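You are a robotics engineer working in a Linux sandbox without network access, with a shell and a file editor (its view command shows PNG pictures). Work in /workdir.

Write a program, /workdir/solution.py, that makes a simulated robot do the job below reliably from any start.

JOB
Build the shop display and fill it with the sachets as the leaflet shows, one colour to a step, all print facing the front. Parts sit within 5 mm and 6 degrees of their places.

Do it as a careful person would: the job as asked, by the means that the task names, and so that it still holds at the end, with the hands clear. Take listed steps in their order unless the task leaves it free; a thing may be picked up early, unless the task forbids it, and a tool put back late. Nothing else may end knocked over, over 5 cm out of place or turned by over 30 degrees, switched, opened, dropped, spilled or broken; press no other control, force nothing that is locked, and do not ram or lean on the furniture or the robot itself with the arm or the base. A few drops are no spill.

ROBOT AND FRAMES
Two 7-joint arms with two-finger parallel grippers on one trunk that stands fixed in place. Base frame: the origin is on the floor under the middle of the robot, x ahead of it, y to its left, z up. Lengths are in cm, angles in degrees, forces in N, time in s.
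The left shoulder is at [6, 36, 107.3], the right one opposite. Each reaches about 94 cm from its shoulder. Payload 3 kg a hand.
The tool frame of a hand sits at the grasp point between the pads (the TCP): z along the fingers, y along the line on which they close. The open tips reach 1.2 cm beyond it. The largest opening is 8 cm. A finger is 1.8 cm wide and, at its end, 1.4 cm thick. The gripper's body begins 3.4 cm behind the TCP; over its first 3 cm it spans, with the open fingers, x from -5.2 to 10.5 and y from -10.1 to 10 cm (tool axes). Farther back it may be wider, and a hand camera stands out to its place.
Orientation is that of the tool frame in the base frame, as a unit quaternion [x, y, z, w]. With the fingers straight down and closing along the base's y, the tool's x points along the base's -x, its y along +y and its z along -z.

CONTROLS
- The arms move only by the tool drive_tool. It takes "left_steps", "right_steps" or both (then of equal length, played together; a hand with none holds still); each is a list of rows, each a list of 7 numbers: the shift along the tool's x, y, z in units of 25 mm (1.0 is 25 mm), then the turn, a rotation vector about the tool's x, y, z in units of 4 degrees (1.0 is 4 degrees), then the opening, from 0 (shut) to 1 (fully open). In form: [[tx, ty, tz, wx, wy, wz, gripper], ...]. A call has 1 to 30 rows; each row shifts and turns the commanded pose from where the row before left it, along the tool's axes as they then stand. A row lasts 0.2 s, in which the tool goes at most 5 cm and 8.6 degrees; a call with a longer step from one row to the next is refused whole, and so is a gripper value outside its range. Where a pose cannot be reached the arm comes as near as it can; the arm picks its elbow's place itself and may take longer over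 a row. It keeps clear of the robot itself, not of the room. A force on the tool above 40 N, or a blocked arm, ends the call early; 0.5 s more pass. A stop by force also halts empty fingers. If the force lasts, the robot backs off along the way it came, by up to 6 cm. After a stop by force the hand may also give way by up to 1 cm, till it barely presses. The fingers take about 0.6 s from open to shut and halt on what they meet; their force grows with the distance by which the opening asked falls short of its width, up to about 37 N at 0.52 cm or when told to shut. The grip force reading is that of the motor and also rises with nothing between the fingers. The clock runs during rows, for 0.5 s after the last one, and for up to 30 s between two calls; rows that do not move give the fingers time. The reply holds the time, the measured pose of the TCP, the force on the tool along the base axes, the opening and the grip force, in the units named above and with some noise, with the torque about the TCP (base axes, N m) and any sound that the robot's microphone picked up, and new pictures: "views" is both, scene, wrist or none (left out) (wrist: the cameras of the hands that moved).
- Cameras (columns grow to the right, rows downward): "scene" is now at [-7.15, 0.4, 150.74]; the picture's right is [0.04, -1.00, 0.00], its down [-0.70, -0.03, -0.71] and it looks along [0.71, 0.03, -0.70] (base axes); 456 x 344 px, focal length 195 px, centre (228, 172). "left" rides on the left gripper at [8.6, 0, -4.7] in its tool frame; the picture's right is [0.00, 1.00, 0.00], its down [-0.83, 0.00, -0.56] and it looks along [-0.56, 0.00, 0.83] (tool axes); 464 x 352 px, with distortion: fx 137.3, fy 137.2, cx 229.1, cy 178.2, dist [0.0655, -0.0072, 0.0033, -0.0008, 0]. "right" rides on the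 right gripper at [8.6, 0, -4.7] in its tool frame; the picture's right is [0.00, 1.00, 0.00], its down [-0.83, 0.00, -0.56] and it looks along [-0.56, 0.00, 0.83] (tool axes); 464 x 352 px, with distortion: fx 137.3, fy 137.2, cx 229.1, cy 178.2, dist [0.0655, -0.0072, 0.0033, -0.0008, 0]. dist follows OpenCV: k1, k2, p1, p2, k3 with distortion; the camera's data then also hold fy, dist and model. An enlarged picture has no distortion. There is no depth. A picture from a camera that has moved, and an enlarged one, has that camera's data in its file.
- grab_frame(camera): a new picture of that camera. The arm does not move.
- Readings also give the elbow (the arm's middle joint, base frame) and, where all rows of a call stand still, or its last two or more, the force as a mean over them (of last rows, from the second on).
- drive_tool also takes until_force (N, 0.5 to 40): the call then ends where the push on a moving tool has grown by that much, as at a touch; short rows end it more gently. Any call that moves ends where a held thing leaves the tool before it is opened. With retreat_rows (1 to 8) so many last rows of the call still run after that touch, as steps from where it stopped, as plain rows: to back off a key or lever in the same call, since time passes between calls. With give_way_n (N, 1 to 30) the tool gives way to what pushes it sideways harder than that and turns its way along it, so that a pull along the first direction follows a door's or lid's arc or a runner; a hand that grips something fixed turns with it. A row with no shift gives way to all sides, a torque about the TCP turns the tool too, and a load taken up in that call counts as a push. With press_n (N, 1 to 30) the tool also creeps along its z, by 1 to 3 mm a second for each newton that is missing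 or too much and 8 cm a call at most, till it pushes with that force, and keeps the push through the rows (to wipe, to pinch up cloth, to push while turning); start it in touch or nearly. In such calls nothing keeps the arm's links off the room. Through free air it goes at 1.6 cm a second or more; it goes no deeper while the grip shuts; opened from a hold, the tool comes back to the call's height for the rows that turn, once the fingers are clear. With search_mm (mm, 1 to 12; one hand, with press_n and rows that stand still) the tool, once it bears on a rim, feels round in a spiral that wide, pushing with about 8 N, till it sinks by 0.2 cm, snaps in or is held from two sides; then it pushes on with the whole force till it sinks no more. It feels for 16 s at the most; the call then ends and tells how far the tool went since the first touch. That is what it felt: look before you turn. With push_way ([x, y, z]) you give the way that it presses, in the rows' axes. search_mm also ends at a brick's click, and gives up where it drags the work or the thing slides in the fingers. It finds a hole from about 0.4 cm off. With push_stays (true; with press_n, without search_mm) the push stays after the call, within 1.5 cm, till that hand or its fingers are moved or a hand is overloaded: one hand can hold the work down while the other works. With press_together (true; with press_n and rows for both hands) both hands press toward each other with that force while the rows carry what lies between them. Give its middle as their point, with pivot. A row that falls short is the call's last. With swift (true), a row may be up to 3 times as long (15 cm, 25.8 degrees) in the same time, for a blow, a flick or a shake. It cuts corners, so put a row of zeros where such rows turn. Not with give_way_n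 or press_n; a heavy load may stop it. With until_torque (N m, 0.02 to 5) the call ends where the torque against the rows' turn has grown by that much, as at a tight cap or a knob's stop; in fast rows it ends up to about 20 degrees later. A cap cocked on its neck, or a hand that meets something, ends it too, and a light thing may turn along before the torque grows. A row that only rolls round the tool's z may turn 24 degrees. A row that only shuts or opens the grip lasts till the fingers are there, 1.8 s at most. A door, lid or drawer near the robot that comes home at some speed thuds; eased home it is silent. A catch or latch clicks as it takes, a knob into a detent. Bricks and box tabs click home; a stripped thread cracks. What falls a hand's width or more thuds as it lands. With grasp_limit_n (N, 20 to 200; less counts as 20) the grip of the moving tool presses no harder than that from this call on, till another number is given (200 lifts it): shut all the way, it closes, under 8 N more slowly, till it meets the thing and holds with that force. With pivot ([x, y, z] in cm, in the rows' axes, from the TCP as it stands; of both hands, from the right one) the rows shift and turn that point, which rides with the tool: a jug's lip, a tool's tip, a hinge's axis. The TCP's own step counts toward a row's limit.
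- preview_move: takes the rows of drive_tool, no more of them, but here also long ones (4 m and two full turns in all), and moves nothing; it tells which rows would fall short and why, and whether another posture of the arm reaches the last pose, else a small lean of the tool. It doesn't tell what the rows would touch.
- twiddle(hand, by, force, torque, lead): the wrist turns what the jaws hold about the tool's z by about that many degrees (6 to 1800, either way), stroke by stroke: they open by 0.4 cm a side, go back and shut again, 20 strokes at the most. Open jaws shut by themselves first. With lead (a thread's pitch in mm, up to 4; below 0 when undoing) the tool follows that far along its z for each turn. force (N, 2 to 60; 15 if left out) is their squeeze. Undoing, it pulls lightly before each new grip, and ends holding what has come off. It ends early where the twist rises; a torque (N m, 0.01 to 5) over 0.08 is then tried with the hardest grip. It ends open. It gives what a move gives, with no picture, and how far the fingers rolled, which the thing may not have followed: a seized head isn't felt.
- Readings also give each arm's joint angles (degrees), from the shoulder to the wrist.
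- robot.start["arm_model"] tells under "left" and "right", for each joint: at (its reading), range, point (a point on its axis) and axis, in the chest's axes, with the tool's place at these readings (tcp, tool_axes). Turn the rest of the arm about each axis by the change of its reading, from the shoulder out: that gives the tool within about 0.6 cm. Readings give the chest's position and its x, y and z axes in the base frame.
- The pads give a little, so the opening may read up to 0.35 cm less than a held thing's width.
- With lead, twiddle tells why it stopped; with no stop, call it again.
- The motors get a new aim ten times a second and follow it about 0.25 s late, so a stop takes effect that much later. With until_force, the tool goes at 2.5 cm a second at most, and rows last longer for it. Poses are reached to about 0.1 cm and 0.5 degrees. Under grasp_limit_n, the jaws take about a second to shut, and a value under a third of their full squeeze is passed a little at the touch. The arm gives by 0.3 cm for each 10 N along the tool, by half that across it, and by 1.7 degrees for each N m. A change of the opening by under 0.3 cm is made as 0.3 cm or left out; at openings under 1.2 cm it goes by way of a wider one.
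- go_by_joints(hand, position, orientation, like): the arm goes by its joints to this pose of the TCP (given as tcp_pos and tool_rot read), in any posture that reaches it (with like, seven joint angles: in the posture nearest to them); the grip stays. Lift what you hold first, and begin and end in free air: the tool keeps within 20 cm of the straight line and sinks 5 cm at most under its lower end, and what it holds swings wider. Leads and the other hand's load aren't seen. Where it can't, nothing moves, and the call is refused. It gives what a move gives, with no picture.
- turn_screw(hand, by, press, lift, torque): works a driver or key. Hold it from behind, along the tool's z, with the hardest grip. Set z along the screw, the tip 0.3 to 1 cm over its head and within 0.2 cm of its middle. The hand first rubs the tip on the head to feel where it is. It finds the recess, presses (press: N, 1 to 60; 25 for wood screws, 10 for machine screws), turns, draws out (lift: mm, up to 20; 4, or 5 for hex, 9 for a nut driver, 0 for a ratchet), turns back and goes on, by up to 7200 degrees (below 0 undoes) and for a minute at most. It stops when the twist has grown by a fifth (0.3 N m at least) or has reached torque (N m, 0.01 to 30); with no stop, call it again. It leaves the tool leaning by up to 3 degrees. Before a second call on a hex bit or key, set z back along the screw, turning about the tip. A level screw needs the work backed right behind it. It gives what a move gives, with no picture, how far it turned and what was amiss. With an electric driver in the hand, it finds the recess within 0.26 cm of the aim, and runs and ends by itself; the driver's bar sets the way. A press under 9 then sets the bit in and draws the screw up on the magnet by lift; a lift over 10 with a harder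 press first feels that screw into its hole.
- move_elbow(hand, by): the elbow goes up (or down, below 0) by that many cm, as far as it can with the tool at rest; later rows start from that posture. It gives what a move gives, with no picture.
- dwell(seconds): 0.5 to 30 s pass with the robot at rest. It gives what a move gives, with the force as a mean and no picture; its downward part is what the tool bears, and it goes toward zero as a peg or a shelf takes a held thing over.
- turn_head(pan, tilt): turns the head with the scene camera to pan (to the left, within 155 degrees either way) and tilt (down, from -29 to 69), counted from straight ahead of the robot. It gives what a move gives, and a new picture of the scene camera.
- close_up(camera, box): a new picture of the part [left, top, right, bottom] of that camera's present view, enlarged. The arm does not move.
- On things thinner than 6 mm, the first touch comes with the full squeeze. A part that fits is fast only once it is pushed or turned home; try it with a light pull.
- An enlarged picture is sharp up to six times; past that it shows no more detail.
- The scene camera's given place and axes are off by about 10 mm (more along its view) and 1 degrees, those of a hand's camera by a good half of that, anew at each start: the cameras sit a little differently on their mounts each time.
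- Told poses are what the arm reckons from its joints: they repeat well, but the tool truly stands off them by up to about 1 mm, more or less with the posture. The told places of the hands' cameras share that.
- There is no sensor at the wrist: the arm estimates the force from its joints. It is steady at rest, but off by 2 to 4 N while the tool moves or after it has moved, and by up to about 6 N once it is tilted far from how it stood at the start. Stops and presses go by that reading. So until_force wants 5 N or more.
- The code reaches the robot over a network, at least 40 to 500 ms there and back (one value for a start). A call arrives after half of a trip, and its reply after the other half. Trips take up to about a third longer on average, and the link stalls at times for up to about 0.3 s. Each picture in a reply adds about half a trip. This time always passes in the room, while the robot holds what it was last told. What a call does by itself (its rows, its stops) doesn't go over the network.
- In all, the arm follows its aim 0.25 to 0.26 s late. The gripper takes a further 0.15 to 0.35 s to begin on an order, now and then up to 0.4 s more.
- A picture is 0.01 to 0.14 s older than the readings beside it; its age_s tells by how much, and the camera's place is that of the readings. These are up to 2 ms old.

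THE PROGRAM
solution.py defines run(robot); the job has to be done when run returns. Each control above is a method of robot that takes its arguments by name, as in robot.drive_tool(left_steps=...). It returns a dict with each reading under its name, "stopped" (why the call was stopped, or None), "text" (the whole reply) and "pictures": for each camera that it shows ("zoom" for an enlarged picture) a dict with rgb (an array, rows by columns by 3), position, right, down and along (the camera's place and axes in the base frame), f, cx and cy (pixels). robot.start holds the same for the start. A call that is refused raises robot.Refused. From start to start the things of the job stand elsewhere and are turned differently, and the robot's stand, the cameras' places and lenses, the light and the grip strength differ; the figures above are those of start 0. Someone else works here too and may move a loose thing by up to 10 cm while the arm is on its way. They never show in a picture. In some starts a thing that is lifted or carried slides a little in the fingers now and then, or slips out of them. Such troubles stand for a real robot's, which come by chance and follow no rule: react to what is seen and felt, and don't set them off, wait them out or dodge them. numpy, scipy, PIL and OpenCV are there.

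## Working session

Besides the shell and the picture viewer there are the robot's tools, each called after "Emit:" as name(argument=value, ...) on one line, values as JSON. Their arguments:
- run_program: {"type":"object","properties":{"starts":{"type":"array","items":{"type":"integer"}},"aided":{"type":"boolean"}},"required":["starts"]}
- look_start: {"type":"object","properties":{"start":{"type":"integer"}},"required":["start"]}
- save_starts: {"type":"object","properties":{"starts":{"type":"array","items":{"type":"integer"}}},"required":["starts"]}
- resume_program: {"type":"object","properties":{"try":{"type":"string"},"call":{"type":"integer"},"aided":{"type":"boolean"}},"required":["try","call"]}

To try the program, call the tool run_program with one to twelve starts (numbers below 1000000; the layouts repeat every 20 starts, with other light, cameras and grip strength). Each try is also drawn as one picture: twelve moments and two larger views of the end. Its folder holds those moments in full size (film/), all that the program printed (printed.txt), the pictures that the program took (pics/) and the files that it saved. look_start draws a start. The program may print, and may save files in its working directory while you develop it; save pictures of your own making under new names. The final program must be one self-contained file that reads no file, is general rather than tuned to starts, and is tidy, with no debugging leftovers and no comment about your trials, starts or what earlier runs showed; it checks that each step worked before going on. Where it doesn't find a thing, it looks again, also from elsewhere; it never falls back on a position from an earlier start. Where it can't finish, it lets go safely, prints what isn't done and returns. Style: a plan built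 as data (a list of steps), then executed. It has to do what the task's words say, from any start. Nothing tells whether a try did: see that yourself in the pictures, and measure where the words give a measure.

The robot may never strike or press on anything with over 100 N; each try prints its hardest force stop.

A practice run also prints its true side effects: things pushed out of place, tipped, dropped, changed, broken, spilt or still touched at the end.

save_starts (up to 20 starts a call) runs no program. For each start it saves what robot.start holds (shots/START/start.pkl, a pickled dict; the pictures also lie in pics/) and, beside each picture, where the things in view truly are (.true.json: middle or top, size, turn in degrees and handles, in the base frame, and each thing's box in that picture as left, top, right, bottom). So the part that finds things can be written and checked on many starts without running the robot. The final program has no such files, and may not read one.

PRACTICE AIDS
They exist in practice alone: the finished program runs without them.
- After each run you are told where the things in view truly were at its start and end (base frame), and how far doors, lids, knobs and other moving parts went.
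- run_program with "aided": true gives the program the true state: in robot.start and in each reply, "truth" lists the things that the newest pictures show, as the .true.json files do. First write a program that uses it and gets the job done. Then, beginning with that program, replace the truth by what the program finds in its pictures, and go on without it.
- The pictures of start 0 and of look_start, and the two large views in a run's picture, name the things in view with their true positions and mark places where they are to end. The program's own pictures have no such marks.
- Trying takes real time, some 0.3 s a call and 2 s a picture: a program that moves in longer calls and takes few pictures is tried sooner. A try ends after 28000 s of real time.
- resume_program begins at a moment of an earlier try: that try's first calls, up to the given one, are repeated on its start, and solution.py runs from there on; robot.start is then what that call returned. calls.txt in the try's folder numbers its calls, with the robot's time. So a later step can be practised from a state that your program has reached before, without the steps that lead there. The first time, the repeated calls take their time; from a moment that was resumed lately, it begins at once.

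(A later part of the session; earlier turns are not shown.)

```bash
cd /workdir; cat src/e_bench.py src/f_finder.py
```

```text
# ---------------------------------------------------------------------------- the workplace


class Workplace:
    """What is known of the things on the table, and how the hands get about among them."""

    def __init__(self, robot):
        self.robot = robot
        self.arms = self.left, self.right = Arm(robot, "left"), Arm(robot, "right")
        self.cameras = Cameras(robot, {arm.name: arm for arm in self.arms})
        self.carriers = self.base, self.rack, self.tray = [Thing(kind) for kind in CARRIERS]
        self.header = Thing("header")
        self.sides = [Thing("side") for _ in RACK_SIDES]
        self.rails = [Thing("rail") for _ in STEPS]
        self.sachets = [Thing("sachet", colour="kraft") for _ in RACK]
        self.tags = [Thing("tag", colour=colour) for colour in ("white", "black")]
        self.parts = self.sides + self.rails + self.sachets + [self.header] + self.tags
        self.scene = self.carriers + self.parts
        places = zip(self.sides + self.sachets + [self.header], RACK_SIDES + RACK + [RACK_HEADER])
        self.holders = {part: (self.rack, shift(x, y, FLOOR)) for part, (x, y) in places}
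        self.holders.update({tag: (self.tray, shift(x, y, FLOOR)) for tag, (x, y) in zip(self.tags, TRAY_TAGS)})
        self.seats = dict(self.holders)  # the parts that sit in a slot: their carrier and place on it
        self.built = {}  # the part at each place of the display
        self.lost = {}  # the last known pose of each part that has to be searched for
        self.rack_home = None  # where the rack stood, if it has been slid
        self.keep_out = []
        djob(self)  #D

    def other(self, arm):
        return self.right if arm is self.left else self.left

    def group(self, carrier):
        """A carrier with the parts that sit in it."""
        return [carrier] + [part for part, (where, _) in self.seats.items() if where is carrier]

    def goal(self, place):
        """The pose that a part is to have, going by where the parts that carry it stand."""
        kind, *where = place
        if kind == "side":
            return self.base.pose @ shift(SIDE_X, where[0] * SIDE_Y, FLOOR)
        if kind == "tag":
            return self.base.pose @ shift(TAG_X, where[0] * TAG_Y, FLOOR)
        on_base = inverse(self.base.pose)
        if kind == "sachet":
            x, y, _ = carry(on_base @ self.built["rail", where[0]].pose, (0, 0, 2.8))
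            return self.base.pose @ shift(x, y + where[1] * POCKET_Y, 2 * FLOOR + STEPS[where[0]][1])
        x, z = STEPS[where[0]] if kind == "rail" else (HEADER_X, HEADER_Z)
        mouths = [carry(on_base @ self.built["side", s].pose, (x - SIDE_X, 0, z + MOUTHS[kind][0])) for s in (1, -1)]
        x, y, _ = np.mean(mouths, axis=0)
        return self.base.pose @ shift(x, y, FLOOR + z)

    def path_room(self, arm, poses, opening=None):
        """The least clearance of the hand and its load over some tool poses."""
        other = self.other(arm)
        others = [t for t in self.scene if t is not arm.held] + self.keep_out + other.outline()[:1]
        hand = hand_at(arm.pose, max(arm.width, arm.opening) if opening is None else opening)
        least = np.inf
        for pose in poses:
            hand.pose = pose
            least = min(least, room(hand, others))
            if arm.held:
                arm.held.pose = pose @ arm.in_hand
                least = min(least, room(arm.held, others))
            if least < 0:
                break
        arm.stands_at(arm.pose)
        return least

    def jaw_room(self, part, pose, opening):
        """How far all other parts are from being between the fingers."""
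        jaws = Thing("obstacle", pose, boxes=[box(0.9, opening / 2, (-3.4, TIP), "robot")])
        return room(jaws, [other for other in self.parts if other is not part])

    def route(self, arm, target, then=()):
        """The lowest free way to a target that the arm can follow: up, straight across or round the front, and down."""
        lowest, detours = max(arm.aim[2, 3], target[2, 3]), [0, 4, 12]
        for cost, detour in itertools.product(np.arange(0, 48, 1.5), tuple(detours)):
            height = lowest + cost - 1.5 * detour
            if detour not in detours or height < lowest:
                continue
            over = [arm.drawn_in(shift(z=height - pose[2, 3]) @ pose, 71.3) for pose in (arm.aim, target)]
            if detour:
                over[1:1] = [shift(min(over[0][0, 3], over[1][0, 3]) - detour - pose[0, 3]) @ pose for pose in over]
            across = over[:1] + [pose for pair in zip(over, over[1:]) for pose in arm.between(*pair, 2.0, 10.0)]
            ends = [self.path_room(arm, [pose]) for pose in (over[0], over[-1])]
            if min(ends) > 0.4 and self.path_room(arm, across[1:-1]) > min(1.5, 2 * min(ends)):
                if arm.can_follow([*over, target, *then]):
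                    return [*over, target]
                detours.remove(detour)
        return None

    def travel(self, arm, target):
        route = self.route(arm, target)
        if not route and not self.other(arm).held:
            self.park(self.other(arm))
            route = self.route(arm, target)
        if not route:
            raise Trouble(f"the {arm.name} hand finds no way")
        arm.glide(*route, step=2.5 if arm.held else 3.0)

    def hover(self, arm, target):
        """Goes to a pose in free air, or as near to it as reach and room allow."""
        other = self.other(arm)
        if not other.held and clearance(hand_at(arm.drawn_in(target), OPEN), hand_at(other.pose, OPEN)) < 2:
            self.park(other)
        for rise in range(30):
            pose = arm.drawn_in(shift(z=rise) @ target)
            if self.path_room(arm, [pose]) > 2:
                break
        if gap(arm.pose, pose)[0] > 1.5 or gap(arm.pose, pose)[1] > 5:
            self.travel(arm, pose)

    def park(self, arm):
        """Takes a hand aside, and its arm back to an easy posture."""
        place = shift(52, 62 * arm.side, 104) @ DOWN
        if gap(arm.pose, place)[0] > 1.5:
            route = self.route(arm, place)
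            if route:
                arm.glide(*route)
            else:
                arm.move(shift(-5, 0, max(TABLE + 40 - arm.aim[2, 3], 0)) @ arm.aim, until_force=15)
        if arm.wound_up() or gap(arm.pose, place)[0] > 1.5:
            arm.swing_to(place)

    def view(self, arm, *aspect):
        arm.opening = OPEN
        self.hover(arm, arm.viewing(*aspect))

    def watch(self, arm, busy):
        """Sets a free hand's camera beside the display, well clear of the other hand at work in a given pose."""
        for yaw, distance in ((52, 38), (55, 42), (60, 46), (68, 50), (75, 56)):
            aspect = carry(self.base.pose, (0, 0, 9)), -yaw * arm.side, 60, distance, 20
            hand = hand_at(arm.viewing(*aspect), OPEN)
            if all(clearance(hand, hand_at(shift(z=z) @ busy, OPEN)) > 5 for z in (0, 8)):
                break
        dlog("watch", yaw, distance)  #D
        self.view(arm, *aspect)


# ---------------------------------------------------------------------------- finding things


class Finder(Workplace):
    """Finds the things at the start, and again whenever one of them is not where it was."""

    def overview(self):
        return self.cameras.shoot("scene", [(x, y, TABLE) for x in (42, 100) for y in (-58, 62)])

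    def find_carrier(self, carrier, shot):
        """Finds the base, the rack or the tray, with what it carries, in a wide picture."""
        parts = self.group(carrier)[1:]
        boxes = boxes_of(carrier.kind, None)[:1 if carrier is self.rack else None]
        boxes += [(limits + self.seats[part][1][:3, 3], colour) for part in parts
                  if part is self.header or carrier is self.base for limits, colour in boxes_of(part.kind, part.colour)]
        lies = [shift(z=TABLE) @ turn(z=yaw) for yaw in range(-16, 17, 4)]
        whole = Thing(carrier.kind, boxes=boxes)
        x, y, _ = sweep(shot, whole, [], lies, ((45, 95), (-50, 55)), 1.0)[0][:3, 3]
        carrier.pose = sweep(shot, whole, [], lies, (around(x, 3), around(y, 3)), 0.5)[0]
        for part in parts:
            part.pose = carrier.pose @ self.seats[part][1]
        self.refit([shot], carrier, 1.0)

    def refit(self, shots, carrier, reach=0.0):
        """Fits a carrier and its parts anew. Returns how well the pictures bear that out."""
        group = self.group(carrier)
        if reach:
            seek(shots, Play(group, 0.6 * reach * FLAT), self.scene, 2 * reach)
        plays = [Play(group, 0.4 * FLAT)] + [Play([part], SEATED[part.kind]) for part in group[1:]]
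        fit(shots, group, plays, self.scene, (0.35, 0.15, 0.08))
        return support(shots, carrier, self.scene)

    def follow(self, shots, carrier):
        """Fits a carrier ever more widely round its known place, and keeps the best. Returns whether it is there."""
        group, results = self.group(carrier), []
        before = [thing.pose for thing in group]
        for reach in (0.0, 1.0, 3.0):
            results.append((self.refit(shots, carrier, reach), [thing.pose for thing in group]))
            for thing, pose in zip(group, before):
                thing.pose = pose
            if results[-1][0] > 0.72:
                break
        rating, poses = max(results, key=lambda result: result[0])
        dlog("follow", carrier, [round(r, 2) for r, _ in results], ps(inverse(before[0]) @ poses[0]), dtruth(carrier))  #D
        if rating > 0.55:
            for thing, pose in zip(group, poses):
                thing.pose = pose
        return rating > 0.55

    def locate(self, arm, carrier):
        """Makes sure of where a carrier stands; if it is not there, searches the table for it."""
        for attempt in range(4):
            self.view(arm, carrier.centre, yaw_of(carrier.pose) - 15 * attempt * arm.side, 35, 36, 10)
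            found = self.follow([self.cameras.shoot(arm.name, outline(*self.group(carrier)), 3)], carrier)
            dsnap("locate")  #D
            if found:
                return
            for each in self.arms:
                self.park(each)
            self.find_carrier(carrier, self.overview())
        raise Trouble(f"the {carrier} is not to be found")

    def survey(self):
        """Finds the three carriers with the head's camera."""
        for arm in self.arms:
            self.park(arm)
        self.cameras.turn_head(0, 45)
        wide, shots = self.overview(), []
        for carrier in self.carriers:
            self.find_carrier(carrier, wide)
            shots.append(self.cameras.shoot("scene", outline(*self.group(carrier)), 3))
            self.refit(shots[-1:], carrier, 1.0)
        plays = [Play(self.group(carrier), 4 * FLAT) for carrier in self.carriers]
        plays.append(MountPlay(self.cameras.mounts, "scene", (1.2, 1.2, 2.5, 1.2, 1.2, 1.2)))
        fit(shots, [*self.carriers, self.header, *self.sides], plays, self.scene, (0.8, 0.4, 0.2, 0.1))
        leaflet = Thing("obstacle", shift(*self.tray.pose[:3, 3]), boxes=[box((19, 30), 28, (0, 26), "white")])
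        self.keep_out = [leaflet]
        dlog("survey", ps(self.cameras.mounts["scene"]), [(ps(c.pose), round(support(shots, c, self.scene), 2)) for c in self.carriers])  #D
        dsnap("survey")  #D

    def calibrate(self, hand):
        """Looks at the base from several sides, to learn how a hand's camera sits on its mount."""
        arm, shots, plays = self.cameras.arms[hand], [], []
        self.park(self.other(arm))
        self.cameras.mounts[hand] = np.eye(4)
        mount = MountPlay(self.cameras.mounts, hand, [0.6] * 3 + [0.7] * 3)
        for yaw, slant, distance, lean in ((-20, 35, 34, 10), (40, 30, 32, 0), (100, 30, 32, 0), (52, 55, 42, 25)):
            self.view(arm, carry(self.base.pose, (-2, 0, 2)), -yaw * arm.side, slant, distance, lean)
            shots.append(self.cameras.shoot(hand, outline(self.base), 1.0 if shots else 3.0))
            shots[-1].subject = self.base
            plays.append(ShotPlay(shots[-1:], [0.06] * 3 + [0.08] * 3))
            if len(shots) == 1 and arm is self.left:
                seek(shots, Play([self.base], (1.5, 1.5, 0.3, 0, 0, 2)), self.scene, 4)
                self.base.pose[2, 3] = TABLE
            fit(shots, [self.base], [Play([self.base], FLAT), mount], self.scene, (0.8, 0.4, 0.2, 0.08))
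        close = self.cameras.shoot(hand, outline(fingertips(arm.pose, OPEN)), 0.7)
        close.subject, close.robot_parts = fingertips(arm.pose, OPEN), []
        plays += [Play([self.base], FLAT), mount]
        fit(shots + [close], [self.base, close.subject], plays, self.scene, (0.3, 0.15, 0.08, 0.05))
        dlog("calib", arm.name, ps(self.cameras.mounts[arm.name]), ps(self.base.pose), [round(support([s], self.base, self.scene), 2) for s in shots], support([close], close.subject, []), dtruth(self.base))  #D
        dsnap("calib")  #D
        if min(support([shot], self.base, self.scene) for shot in shots) < 0.5:
            self.park(arm)
            self.find_carrier(self.base, self.overview())
            raise Trouble(f"the {hand} camera does not show the base where it was expected")

    def calibrate_head(self):
        """Sets the head camera's mount by the base, and moves what it has found along with it."""
        self.park(self.left)
        shot = self.cameras.shoot("scene", outline(self.base), 5)
        known = self.base.pose
        seek([shot], Play([self.base], 1.5 * FLAT), self.scene, 4)
        fit([shot], [self.base], [Play([self.base], FLAT)], self.scene)
        correction = known @ inverse(self.base.pose)
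        self.cameras.mounts["scene"] = inverse(shot.told) @ correction @ shot.pose
        for thing in self.scene + self.keep_out:
            if thing.pose is not None:
                thing.pose = correction @ thing.pose

    def colours_at(self, shot, part, points):
        """The colours that a picture shows at those of some points on a part's front that are in view."""
        things = [part] + [t for t in self.scene if t is not part and t.pose is not None] + shot.robot_parts
        eye, pixels = shot.pose[:3, 3], shot.project(carry(part.pose, points))[0]
        in_view = shot.shows(pixels) & (cast(eye, shot.rays(pixels), things)[1] == 0)
        return shot.read(pixels[None])[0][in_view & (carry(inverse(part.pose), eye)[0] < 0)]

    def lettering(self, shots, part):
        """How plainly the pictures show letters where a tag has them, on the scale of evidence."""
        line = [(-0.2, y, z) for y in np.linspace(-2.8, 2.8, 40) for z in (2.65, 2.95)]
        seen = [self.colours_at(shot, part, line)[:, 0] for shot in shots if part.kind == "tag"]
        return sum(50 * min(np.ptp(np.percentile(each, (15, 85))), 0.4) for each in seen if len(each) > 25)

    def sort_colours(self, shots, parts, points, names):
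        """Gives each of some parts the one of the named colours that suits it best."""
        seen = [np.concatenate([self.colours_at(shot, part, points) for shot in shots]) for part in parts]
        if min(map(len, seen)) < 10:
            raise Trouble(f"the colour of a {parts[0].kind} is hidden")
        seen = np.array([np.median(each, axis=0) for each in seen])
        wanted = features([COLOURS[name] for name in names])
        costs = (((seen - seen.mean(0))[:, None] - (wanted - wanted.mean(0))) ** 2).sum(2)
        for part, number in zip(parts, linear_sum_assignment(costs)[1]):
            part.dress(names[number])

    def read_rack(self):
        """Finds the rack precisely, and the colour of each sachet."""
        shots = []
        self.locate(self.right, self.rack)
        for y, slant in ((4, 42), (-12, 32)):
            self.view(self.right, carry(self.rack.pose, (0, y, 10)), yaw_of(self.rack.pose), slant, 30, 5)
            shots.append(self.cameras.shoot("right", outline(*self.group(self.rack)), 1.5))
        if not self.follow(shots, self.rack):
            raise Trouble("the rack is not where it was")
        band = [(-0.06, y, z) for y in np.linspace(-3.8, 3.8, 15) for z in (8.2, 8.5, 9.0, 9.9)]
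        self.sort_colours(shots, self.sachets, band, STEP_COLOURS * 2)
        self.refit(shots, self.rack)
        dlog("rack", ps(self.rack.pose), [s.colour for s in self.sachets], [round(support(shots, p, self.scene), 2) for p in self.group(self.rack)])  #D
        dsnap("rack")  #D

    def read_tray(self):
        """Finds the tray precisely, the rails on it and which tag is which."""
        shots = []
        self.locate(self.left, self.tray)
        for y in (9, -7):
            self.view(self.left, carry(self.tray.pose, (0, y, 2)), yaw_of(self.tray.pose), 25, 34)
            area = carry(self.tray.pose, list(itertools.product((-22, 16), (-16, 20), [1])))
            shots.append(self.cameras.shoot("left", area))
        if not self.follow(shots, self.tray):
            raise Trouble("the tray is not where it was")
        face = [(-0.2, y, z) for y in np.linspace(-3, 3, 13) for z in (3.3, 3.6, 3.9)]
        self.sort_colours(shots, self.tags, face, ("white", "black"))
        x, y, _ = self.tray.pose[:3, 3]
        lies = [shift(z=TABLE + FLOOR) @ turn(z=yaw_of(self.tray.pose) + 90 + yaw) for yaw in range(-21, 22, 3)]
        poses = sweep(shots[0], self.rails[0], self.scene, lies, (around(x + 2, 6), around(y, 14)), 0.4, len(self.rails))
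        for rail, pose in zip(self.rails, poses):
            rail.pose = pose
        for rail in self.rails:
            seek(shots, Play([rail], (0.2, 0.5, 0, 0, 0, 1.5)), self.scene, 1.2)
        fit(shots, self.rails, [Play([rail], 0.4 * FLAT) for rail in self.rails], self.scene)
        dlog("tray", ps(self.tray.pose), [t.colour for t in self.tags], [round(support(shots, p, self.scene), 2) for p in self.rails + self.tags])  #D
        dsnap("tray")  #D
        for rail in [rail for rail in self.rails if support(shots, rail, self.scene) < 0.65]:
            self.lost[rail], rail.pose = self.tray.pose, None

    def front_views(self, arm):
        """Pictures of the display from the front left and the front right."""
        self.park(self.other(arm))
        shots = []
        for yaw in (35, -25):
            self.view(arm, carry(self.base.pose, (0, 0, 10)), yaw_of(self.base.pose) - yaw * arm.side, 52, 36, 15)
            shots.append(self.cameras.shoot(arm.name, np.r_[outline(self.base), carry(self.base.pose, [(6, 0, 24)])]))
        return shots

    def ring(self, arm, centre, height):
        """Pictures of a place on the table from all round above it."""
        arm.opening, shots = OPEN, []
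        tool = turn(y=-8) @ DOWN
        for x, y in ((-20, -9), (-10, -14), (-3, -5), (-3, 5), (-10, 14), (-20, 9), (-12, 0)):
            self.hover(arm, shift(*centre + (x, y, height) - (tool @ arm.camera)[:3, 3]) @ tool)
            shots.append(self.cameras.shoot(arm.name, [centre + (0, 0, 4)], 18))
        return shots

    def settle(self, shots, part, pose):
        """Fits a loose part from a first guess. Returns the evidence that is not owed to a twin, and the pose."""
        part.pose = pose
        fit(shots[::2], [part], [Play([part], (1, 1, 1, 6, 6, 6), pose @ shift(*part.middle))], self.scene, (0.5, 0.25, 0.1))
        others = [thing for thing in self.scene if thing is not part and thing.pose is not None]
        twins = [other for other in others if other.kind == part.kind and clearance(other, part) < 1]
        if any(gap(twin.pose, part.pose @ flip)[0] < 0.7 and gap(twin.pose, part.pose @ flip)[1] < 16
               for twin in twins for flip in part.flips()):
            return -np.inf, part.pose
        owed = sum(evidence(shots, twin, others) - evidence(shots, twin, self.scene) for twin in twins)
        return evidence(shots, part, self.scene) + 0.5 * self.lettering(shots, part) - max(owed, 0), part.pose

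    def search(self, part):
        """Searches for a part round its last known place, in whatever way it may lie."""
        last = self.lost[part]
        x, y, z = carry(last, part.middle)
        for ahead, aside, height in ((0, 0, 34), (0, 0, 42), (-16, 0, 36), (0, 20, 36), (0, -20, 36), (16, 0, 36)):
            centre = np.array([x + ahead, y + aside, TABLE])
            arm = self.left if centre[1] > 3 else self.right
            self.park(self.other(arm))
            shots = self.ring(arm, centre, max(height, min(z + part.radius - TABLE + 6, 42)))
            for carrier in self.carriers:
                if np.linalg.norm(carrier.centre - centre) < 26:
                    self.follow(shots[::3], carrier)
            guesses = poses_in_cloud(unexplained(edge_cloud(shots, centre), self.scene), part) + [last]
            if part in self.holders:
                guesses.append(self.holders[part][0].pose @ self.holders[part][1])
            _, pose = max((self.settle(shots, part, guess) for guess in guesses), key=lambda each: each[0])
            rating, part.pose = max((self.settle(shots, part, pose @ flip) for flip in part.flips()), key=lambda each: each[0])
            dlog("search", part, rating, support(shots, part, self.scene), ps(part.pose), dtruth(part))  #D
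            dsnap("ring", part=self.scene.index(part), centre=centre)  #D
            if rating > 45 and support(shots, part, self.scene) > 0.62:
                del self.lost[part]
                if part in self.holders and self.sits_at(part, self.holders[part][0].pose @ self.holders[part][1]):
                    self.seats[part] = self.holders[part]
                return
            part.pose = None
        raise Trouble(f"the {part} is not to be found")

    @staticmethod
    def sits_at(part, seat):
        """Whether a part is home in a slot; a rail may be so either way round."""
        if part.kind == "rail" and part.pose[:3, 0] @ seat[:3, 0] < 0:
            part.pose = part.pose @ turn(z=180)
        distance, angle = gap(part.pose, seat, (0, 0, 1))
        return distance < 0.4 and angle < (11 if part.kind in ("sachet", "side") else 6) and abs(
            part.pose[2, 0 if part.kind == "side" else 1]) < 0.03
```

```bash
cd /workdir; sed -n 1,290p src/g_builder.py
```

```text
# ---------------------------------------------------------------------------- handling things


TRIES = 7


class Builder(Finder):
    """Slides the carriers, takes up the parts and sets them into the display."""

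    def slide(self, arm, carrier, place):
        """Slides the base (by fingertips set in its front slots) or the rack (by an empty holder)."""
        self.park(self.other(arm))
        for _ in range(5):
            self.locate(arm, carrier)
            way = place - carrier.pose[:3, 3]
            if np.linalg.norm(way) < 1.5:
                return
            if carrier is self.base:
                arm.opening, hold = OPEN, shift(TAG_X, 0, 1.6) @ turn(y=-28) @ shift(0.9, 0, TIP) @ DOWN
            else:
                arm.opening, hold = 3.0, shift(-4, RACK_SIDES[0][1], 2.1) @ DOWN
            self.travel(arm, shift(-1, 0, 3.5) @ carrier.pose @ hold)
            if not self.follow([self.cameras.shoot(arm.name, outline(carrier))], carrier):
                continue
            touch, way = carrier.pose @ hold, place - carrier.pose[:3, 3]
            if carrier is self.base:
                arm.move(shift(z=1) @ touch, shift(z=-0.4) @ touch, step=0.3, until_force=8)
                arm.move(*[arm.aim] * 6, shift(*way) @ arm.aim, step=0.7, press_n=10, push_way=(-arm.aim[2, :3]).tolist())
                arm.aim = arm.pose
            else:
                arm.move(shift(z=2) @ touch, touch, step=0.5, until_force=8)
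                arm.set_opening(0.0)
                arm.move(shift(*way) @ arm.aim, step=0.7)
                arm.set_opening(3.0)
            for thing in self.group(carrier):
                thing.pose = shift(*way) @ thing.pose
            arm.glide(shift(-0.5, 0, 3) @ arm.aim)
        raise Trouble(f"the {carrier} does not slide")

    def draw_base_near(self):
        """Slides the base toward the robot till both hands reach its back with the fingers straight down."""
        start, best = self.base.pose, None
        beside = min(self.rails, key=lambda rail: rail.pose[1, 3])
        for angle in range(-16, 17, 2):
            way, clearances = np.zeros(3), []
            while (self.right.stretch(self.base.pose @ shift(HEADER_X, 0, 31) @ DOWN) > 68
                   or self.base.pose[0, 3] > max(beside.pose[0, 3] - 11.5, 54)):
                way += carry(turn(z=angle), (-1, 0, 0))
                self.base.pose = shift(*way) @ start
                clearances.append(min(1.5, *(clearance(self.base, t) for t in [self.rack, self.tray] + self.rails)))
            self.base.pose = start
            rating = np.mean(clearances + [0]) + min(clearances + [9]) - 0.003 * abs(angle)
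            if best is None or rating > best[0]:
                best = rating, way
        self.slide(self.left, self.base, start[:3, 3] + best[1])

    def draw_rack_near(self):
        """Slides the emptied rack toward the robot if the header in it is out of reach."""
        beyond = self.right.stretch(self.rack.pose @ self.holders[self.header][1] @ shift(z=24) @ DOWN) - 70.5
        if beyond > 0:
            if self.rack_home is None:
                self.rack_home = self.rack.pose[:3, 3]
            self.slide(self.right, self.rack, self.rack.pose[:3, 3] - (beyond + 2, 0.5, 0))

    def slide_rack_back(self):
        if self.rack_home is not None:
            self.slide(self.right, self.rack, self.rack_home)

    # ------------------------------------------------------------------------ taking up

    def grip_in_holder(self, part):
        """The grip for a part that stands in its holder: round it as it leans, then upright so that it does not bind."""
        if part.kind == "sachet":
            return self.grip_for_sachet(part)
        arm, tool, opening, width = {
            "side": (self.right, shift(3.1, 0, 8.6) @ turn(y=-12) @ DOWN, 2.2, 0.6),
            "header": (self.right, shift(z=16.8) @ turn(z=90) @ DOWN, 3.0, 0.4),
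            "tag": (self.left, shift(z=3.3) @ turn(y=-23) @ DOWN, OPEN, 7.0)}[part.kind]
        carrier, seat = self.seats[part]
        way_in = [shift(z=4.5) @ part.pose @ tool, shift(z=1) @ part.pose @ tool, carrier.pose @ seat @ tool]
        return Grip(arm, way_in, opening, (width, width), inverse(tool), (0, 0, 3.2))

    def grip_for_sachet(self, part):
        """The fingers go round the sachet's top and tip it forward as far as the header behind asks for."""
        arm, seat = self.right, self.rack.pose @ self.seats[part][1]
        entries = []
        for lean, (ahead, opening) in itertools.product((2, 7, 11, 13, 15, 17, 19, 22),
                                                        ((0, 1.9), (0.35, 1.9), (0.6, 2.3), (1.2, 3.6))):
            top = carry(part.pose, SACHET_GRIP[:3, 3] - (ahead, 0, 0))
            entry = shift(*top - seat[:3, 3]) @ seat @ turn(y=-lean) @ turn(z=90) @ DOWN
            free = min(self.path_room(arm, [shift(z=z) @ entry for z in (0, 1, 4)], opening),
                       self.jaw_room(part, entry, opening))
            entries.append((min(free, 0.45) - 0.002 * lean - 0.02 * ahead, entry, opening))
        _, entry, opening = max(entries, key=lambda each: each[0])
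        for lean in np.arange(2, 7, 0.5):
            sachet = seat @ leaning(lean)
            if clearance(hand_at(sachet @ SACHET_GRIP, 0.4), self.header) > 0.05:
                break
        dlog("sachet grip", _, lean_of(entry), opening, lean)  #D
        way_in = [shift(z=4.5) @ entry, entry, sachet @ SACHET_GRIP]
        return Grip(arm, way_in, opening, (0.3, 0.3), inverse(SACHET_GRIP), 2.8 * sachet[:3, 2])

    def can_insert(self, arm, part, tool, width, place):
        """Whether a hand that holds a part in this way gets it to its place."""
        pose = self.goal(place) @ tool
        if lean_of(pose) > 45 or max(arm.strain(pose), arm.strain(shift(z=8) @ pose)) > 1:
            return False
        others = [thing for thing in self.scene if thing is not part and thing.kind != "sachet"]
        return all(room(hand_at(shift(z=z) @ pose, min(width + 1, OPEN)), others) > 0.15 for z in (0, 4)) and all(
            clearance(hand_at(pose, width + 1), sachet) > -0.5 for sachet in self.sachets if sachet in self.seats)

    def grip_loose(self, part, place):
        """The best grip for a part that lies about: one that inserts it, or else one to hand it over from."""
        pinches = pinches_of(part)
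        useful = {arm: [p for p in pinches if self.can_insert(arm, part, p.tool, p.width, place)] for arm in self.arms}
        options = []
        for pinch in pinches:
            toward_upright = np.sign((part.pose @ pinch.tool)[2, 1])
            for skew in (0, 15, 30, 42, 52) if pinch.width < 1 else (0,):
                pose = part.pose @ pinch.skewed(skew * toward_upright)
                if lean_of(pose) < 100:
                    cost = pinch.cost + (lean_of(pose) / 60) ** 2 + (skew / 30) ** 2
                    options.append((cost, pinch, skew, pose))
        found = []
        for cost, pinch, skew, pose in sorted(options, key=lambda option: option[0]):
            if len(found) >= 8 and cost > sorted(each[0] for each in found)[7]:
                break
            back = -(part.pose @ pinch.tool)[:3, 2]
            way = [shift(*distance * back) @ pose for distance in (0, 1, 2.5, 4.5)]
            for arm in self.arms:
                strain = max(arm.strain(way[0]), arm.strain(way[-1]))
                if strain > 1:
                    continue
                openings = [min(pinch.span(skew) + slack, OPEN) for slack in (1.6, 0.8)]
                above = [shift(z=z) @ way[-1] for z in (3, 7, 12)]
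                free, opening = max((min(self.path_room(arm, way + above, each), self.jaw_room(part, pose, each)), each)
                                    for each in openings)
                if free < 0.04:
                    continue
                handovers = 0 if pinch in useful[arm] else 1 if any(
                    hands_apart(pinch.tool, pinch.width, p.tool, p.width) for p in useful[self.other(arm)][:40]) else 2
                grip = Grip(arm, [way[-1], way[0]], opening, (pinch.width, pinch.span(skew)), inverse(pinch.tool))
                found.append((cost + 2.5 * handovers + 3 * max(0.5 - free, 0) + 0.3 * strain ** 4, grip))
                grip.note = (handovers, skew, pinch.depth, round(free, 2), round(strain, 2))  #D
        for cost, grip in sorted(found, key=lambda each: each[0])[:20]:
            if self.route(grip.arm, grip.way_in[0], grip.way_in[1:]):
                dlog("grip", part, grip.arm.name, cost, grip.note, ps(inverse(grip.in_hand)), lean_of(grip.way_in[0]), grip.opening)  #D
                return grip
        raise Trouble(f"no hand gets hold of the {part} as it lies")

    def look_at_part(self, arm, part):
        """Makes sure from close by that a part is still there."""
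        shots = [self.cameras.shoot(arm.name, outline(part), 6.0 if part in self.seats else 3.0)]
        if part in self.seats:
            there = self.follow(shots, self.seats[part][0]) and support(shots, part, self.scene) > 0.3
        else:
            fit(shots, [part], [Play([part], 0.4 * FLAT, shift(*part.centre))], self.scene, (0.35, 0.15, 0.08))
            there = evidence(shots, part, self.scene) > -3
        dlog("look", part, there, support(shots, part, self.scene), evidence(shots, part, self.scene), dtruth(part))  #D
        dsnap("look")  #D
        if not there and part not in self.seats:
            raise Lost(part, "is not where it was")
        if not there:
            self.locate(arm, self.seats[part][0])

    def way_out(self, arm):
        """The shift that frees a loose part best from what it lies among."""
        across = arm.pose[:3, 1]
        options = []
        ways = (np.array([0, 0, 1.0]), unit((0, 0, 1) - across[2] * across), -arm.pose[:3, 2])
        for way, length in itertools.product(ways, (2.5, 5.5, 10)):
            moves = [way * each for each in np.arange(1, length + 0.1, 1.5)] + [way * length + (0, 0, z) for z in (2, 5, 9)]
            cramp = sum(max(0.3 - self.path_room(arm, [shift(*move) @ arm.pose]), 0) for move in moves)
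            options.append((cramp + 0.01 * length - 0.05 * way[2], way * length))
        return min(options, key=lambda option: option[0])[1]

    def pick(self, part, place):
        """Takes up a part. Returns the arm that holds it, and whether it is sure how the part sits in the hand."""
        seated = part in self.seats
        grip = self.grip_in_holder(part) if seated else self.grip_loose(part, place)
        arm, planned = grip.arm, part.pose
        plain = seated or (part.kind == "rail" and part.pose[2, 2] > 0.9)
        if plain and np.linalg.norm(part.centre - self.base.centre) > 14:
            self.watch(self.other(arm), self.goal(place) @ inverse(grip.in_hand))
        else:
            self.park(self.other(arm))
        arm.opening = grip.opening
        self.travel(arm, grip.way_in[0])
        self.look_at_part(arm, part)
        if seated:
            grip = self.grip_in_holder(part)
        else:
            grip.way_in = [part.pose @ inverse(planned) @ pose for pose in grip.way_in]
        arm.opening = grip.opening
        if gap(arm.pose, grip.way_in[0])[0] > 3:
            self.travel(arm, grip.way_in[0])
        arm.glide(grip.way_in[0])
        arm.move(*grip.way_in[1:], step=0.5, angle=3, until_force=9)
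        arrived = gap(arm.pose, grip.way_in[-1])[0] < 0.5
        if arrived:
            arm.set_opening(0.0)
        if not arrived or not max(grip.widths[0] - 0.4, 0.1) < arm.width < grip.widths[1] + 0.25:
            arm.set_opening(grip.opening)
            arm.move(*grip.way_in[-2::-1], step=1.0)
            arm.glide(shift(z=5) @ arm.aim)
            if not seated:
                raise Lost(part, "was not caught by the fingers")
            self.locate(arm, self.seats[part][0])
            raise Trouble(f"the {part} was not caught by the fingers")
        miss = inverse(arm.pose) @ grip.way_in[-1]
        arm.held, arm.in_hand = part, shift(miss[0, 3], 0, miss[2, 3]) @ turn(y=turn_of(miss)[1]) @ grip.in_hand
        arm.stands_at(arm.pose)
        if seated:
            self.draw_out(grip)
        else:
            arm.move(shift(*self.way_out(arm)) @ arm.aim, step=0.5)
        return arm, plain

    def draw_out(self, grip):
        """Lifts the held part out of its holder; if it binds there, sets it down again."""
        arm, part = grip.arm, grip.arm.held
        seat, start, force, width = self.seats.pop(part), arm.aim, min(arm.force[2], 0), arm.width
        arm.move(shift(*grip.way_out) @ start, step=0.5)
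        dlog("drawn", part, arm.force[2] - force, arm.width - width)  #D
        if arm.force[2] < force - 5 or arm.width > width + 0.04:
            arm.move(start, step=0.3)
            arm.held, self.seats[part] = None, seat
            arm.set_opening(grip.opening)
            arm.glide(shift(z=5) @ start)
            self.locate(arm, seat[0])
            raise Trouble(f"the {part} binds in its holder")

    def fit_load(self, arm, shots, reach):
        """Finds how the held part has slid and turned between the pads."""
        if reach:
            seek(shots, Play([arm.held], (0.5 * reach, 0, 0.5 * reach, 0, 6 * reach, 0), arm.pose), self.scene, 2.5 * reach)
        fit(shots, [arm.held], [Play([arm.held], (0.3, 0, 0.3, 0, 3, 0), arm.pose)], self.scene, (0.35, 0.15, 0.08))
        return evidence(shots, arm.held, self.scene), inverse(arm.pose) @ arm.held.pose

    def inspect(self, arm):
        """Shows both faces of the held part to the other hand's camera, to learn how it sits and where its print is."""
        part, other = arm.held, self.other(arm)
        ratings = np.zeros(len(part.flips()))
        self.park(other)
        if arm.wound_up():
            self.park(arm)
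        for yaw in (-30, -190):
            self.hover(arm, shift(50, 14 * arm.side, TABLE + 24) @ turn(z=yaw * arm.side) @ DOWN)
            self.view(other, part.centre, 70 * arm.side, 62, 36, 22)
            shots = [self.cameras.shoot(each.name, outline(part), 8) for each in self.arms]
            results = []
            for swing in (0, 15, -15, 30, -30, 45, -45, 60, -60, 80, -80):
                for number, flip in enumerate(part.flips()):
                    part.pose = arm.pose @ turn(y=swing) @ arm.in_hand @ flip
                    rating, in_hand = self.fit_load(arm, shots, 1.5)
                    rating += self.lettering(shots, part)
                    results.append((rating, in_hand, number, support(shots, part, self.scene)))
                _, in_hand, number, share = max(results, key=lambda result: result[0])
                if share > 0.65:
                    break
            ratings += [max(result[0] for result in results if result[2] == each) for each in range(len(ratings))]
            arm.in_hand = in_hand @ inverse(part.flips()[number])
            arm.stands_at(arm.pose)
            dlog("inspect", part, ratings, share, ps(inverse(arm.in_hand)), dtruth(part))  #D
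            dsnap("inspect")  #D
        arm.in_hand = arm.in_hand @ part.flips()[ratings.argmax() if ratings.max() > ratings[0] + 4 else 0]
        arm.stands_at(arm.pose)

    def meeting(self, giver, tool):
        """A pose for the giving hand at which the other hand reaches the part with its tool placed so."""
        taker, to_taker = self.other(giver), giver.in_hand @ tool
        options = []
        for rotation in Rotation.random(1500, random_state=0).as_rotvec(degrees=True):
            pose = shift(54, 0, TABLE + 22) @ turn(*rotation) @ shift(*-to_taker[:3, 3] / 2)
            pair = (giver, pose), (taker, pose @ to_taker)
            if max(lean_of(each) for _, each in pair) < 100:
                crossing = sum(arm.side * each[1, 2] for arm, each in pair)
                options.append((max(arm.strain(each) for arm, each in pair) + 0.25 * crossing, pose))
        for _, pose in sorted(options, key=lambda option: option[0])[:6]:
            for rise in range(0, 24, 2):
                giving = shift(z=rise) @ pose
                taking = [giving @ to_taker @ shift(z=-back) for back in (7, 0)]
                others = [thing for thing in self.scene if thing is not giver.held]
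                if self.path_room(giver, [giving]) > 2 and all(room(hand_at(each, OPEN), others) > 2 for each in taking):
                    break
            aside = shift(y=10 * taker.side) @ taking[0]
            if self.route(giver, giving) and self.route(taker, aside, taking):
                return giving
```

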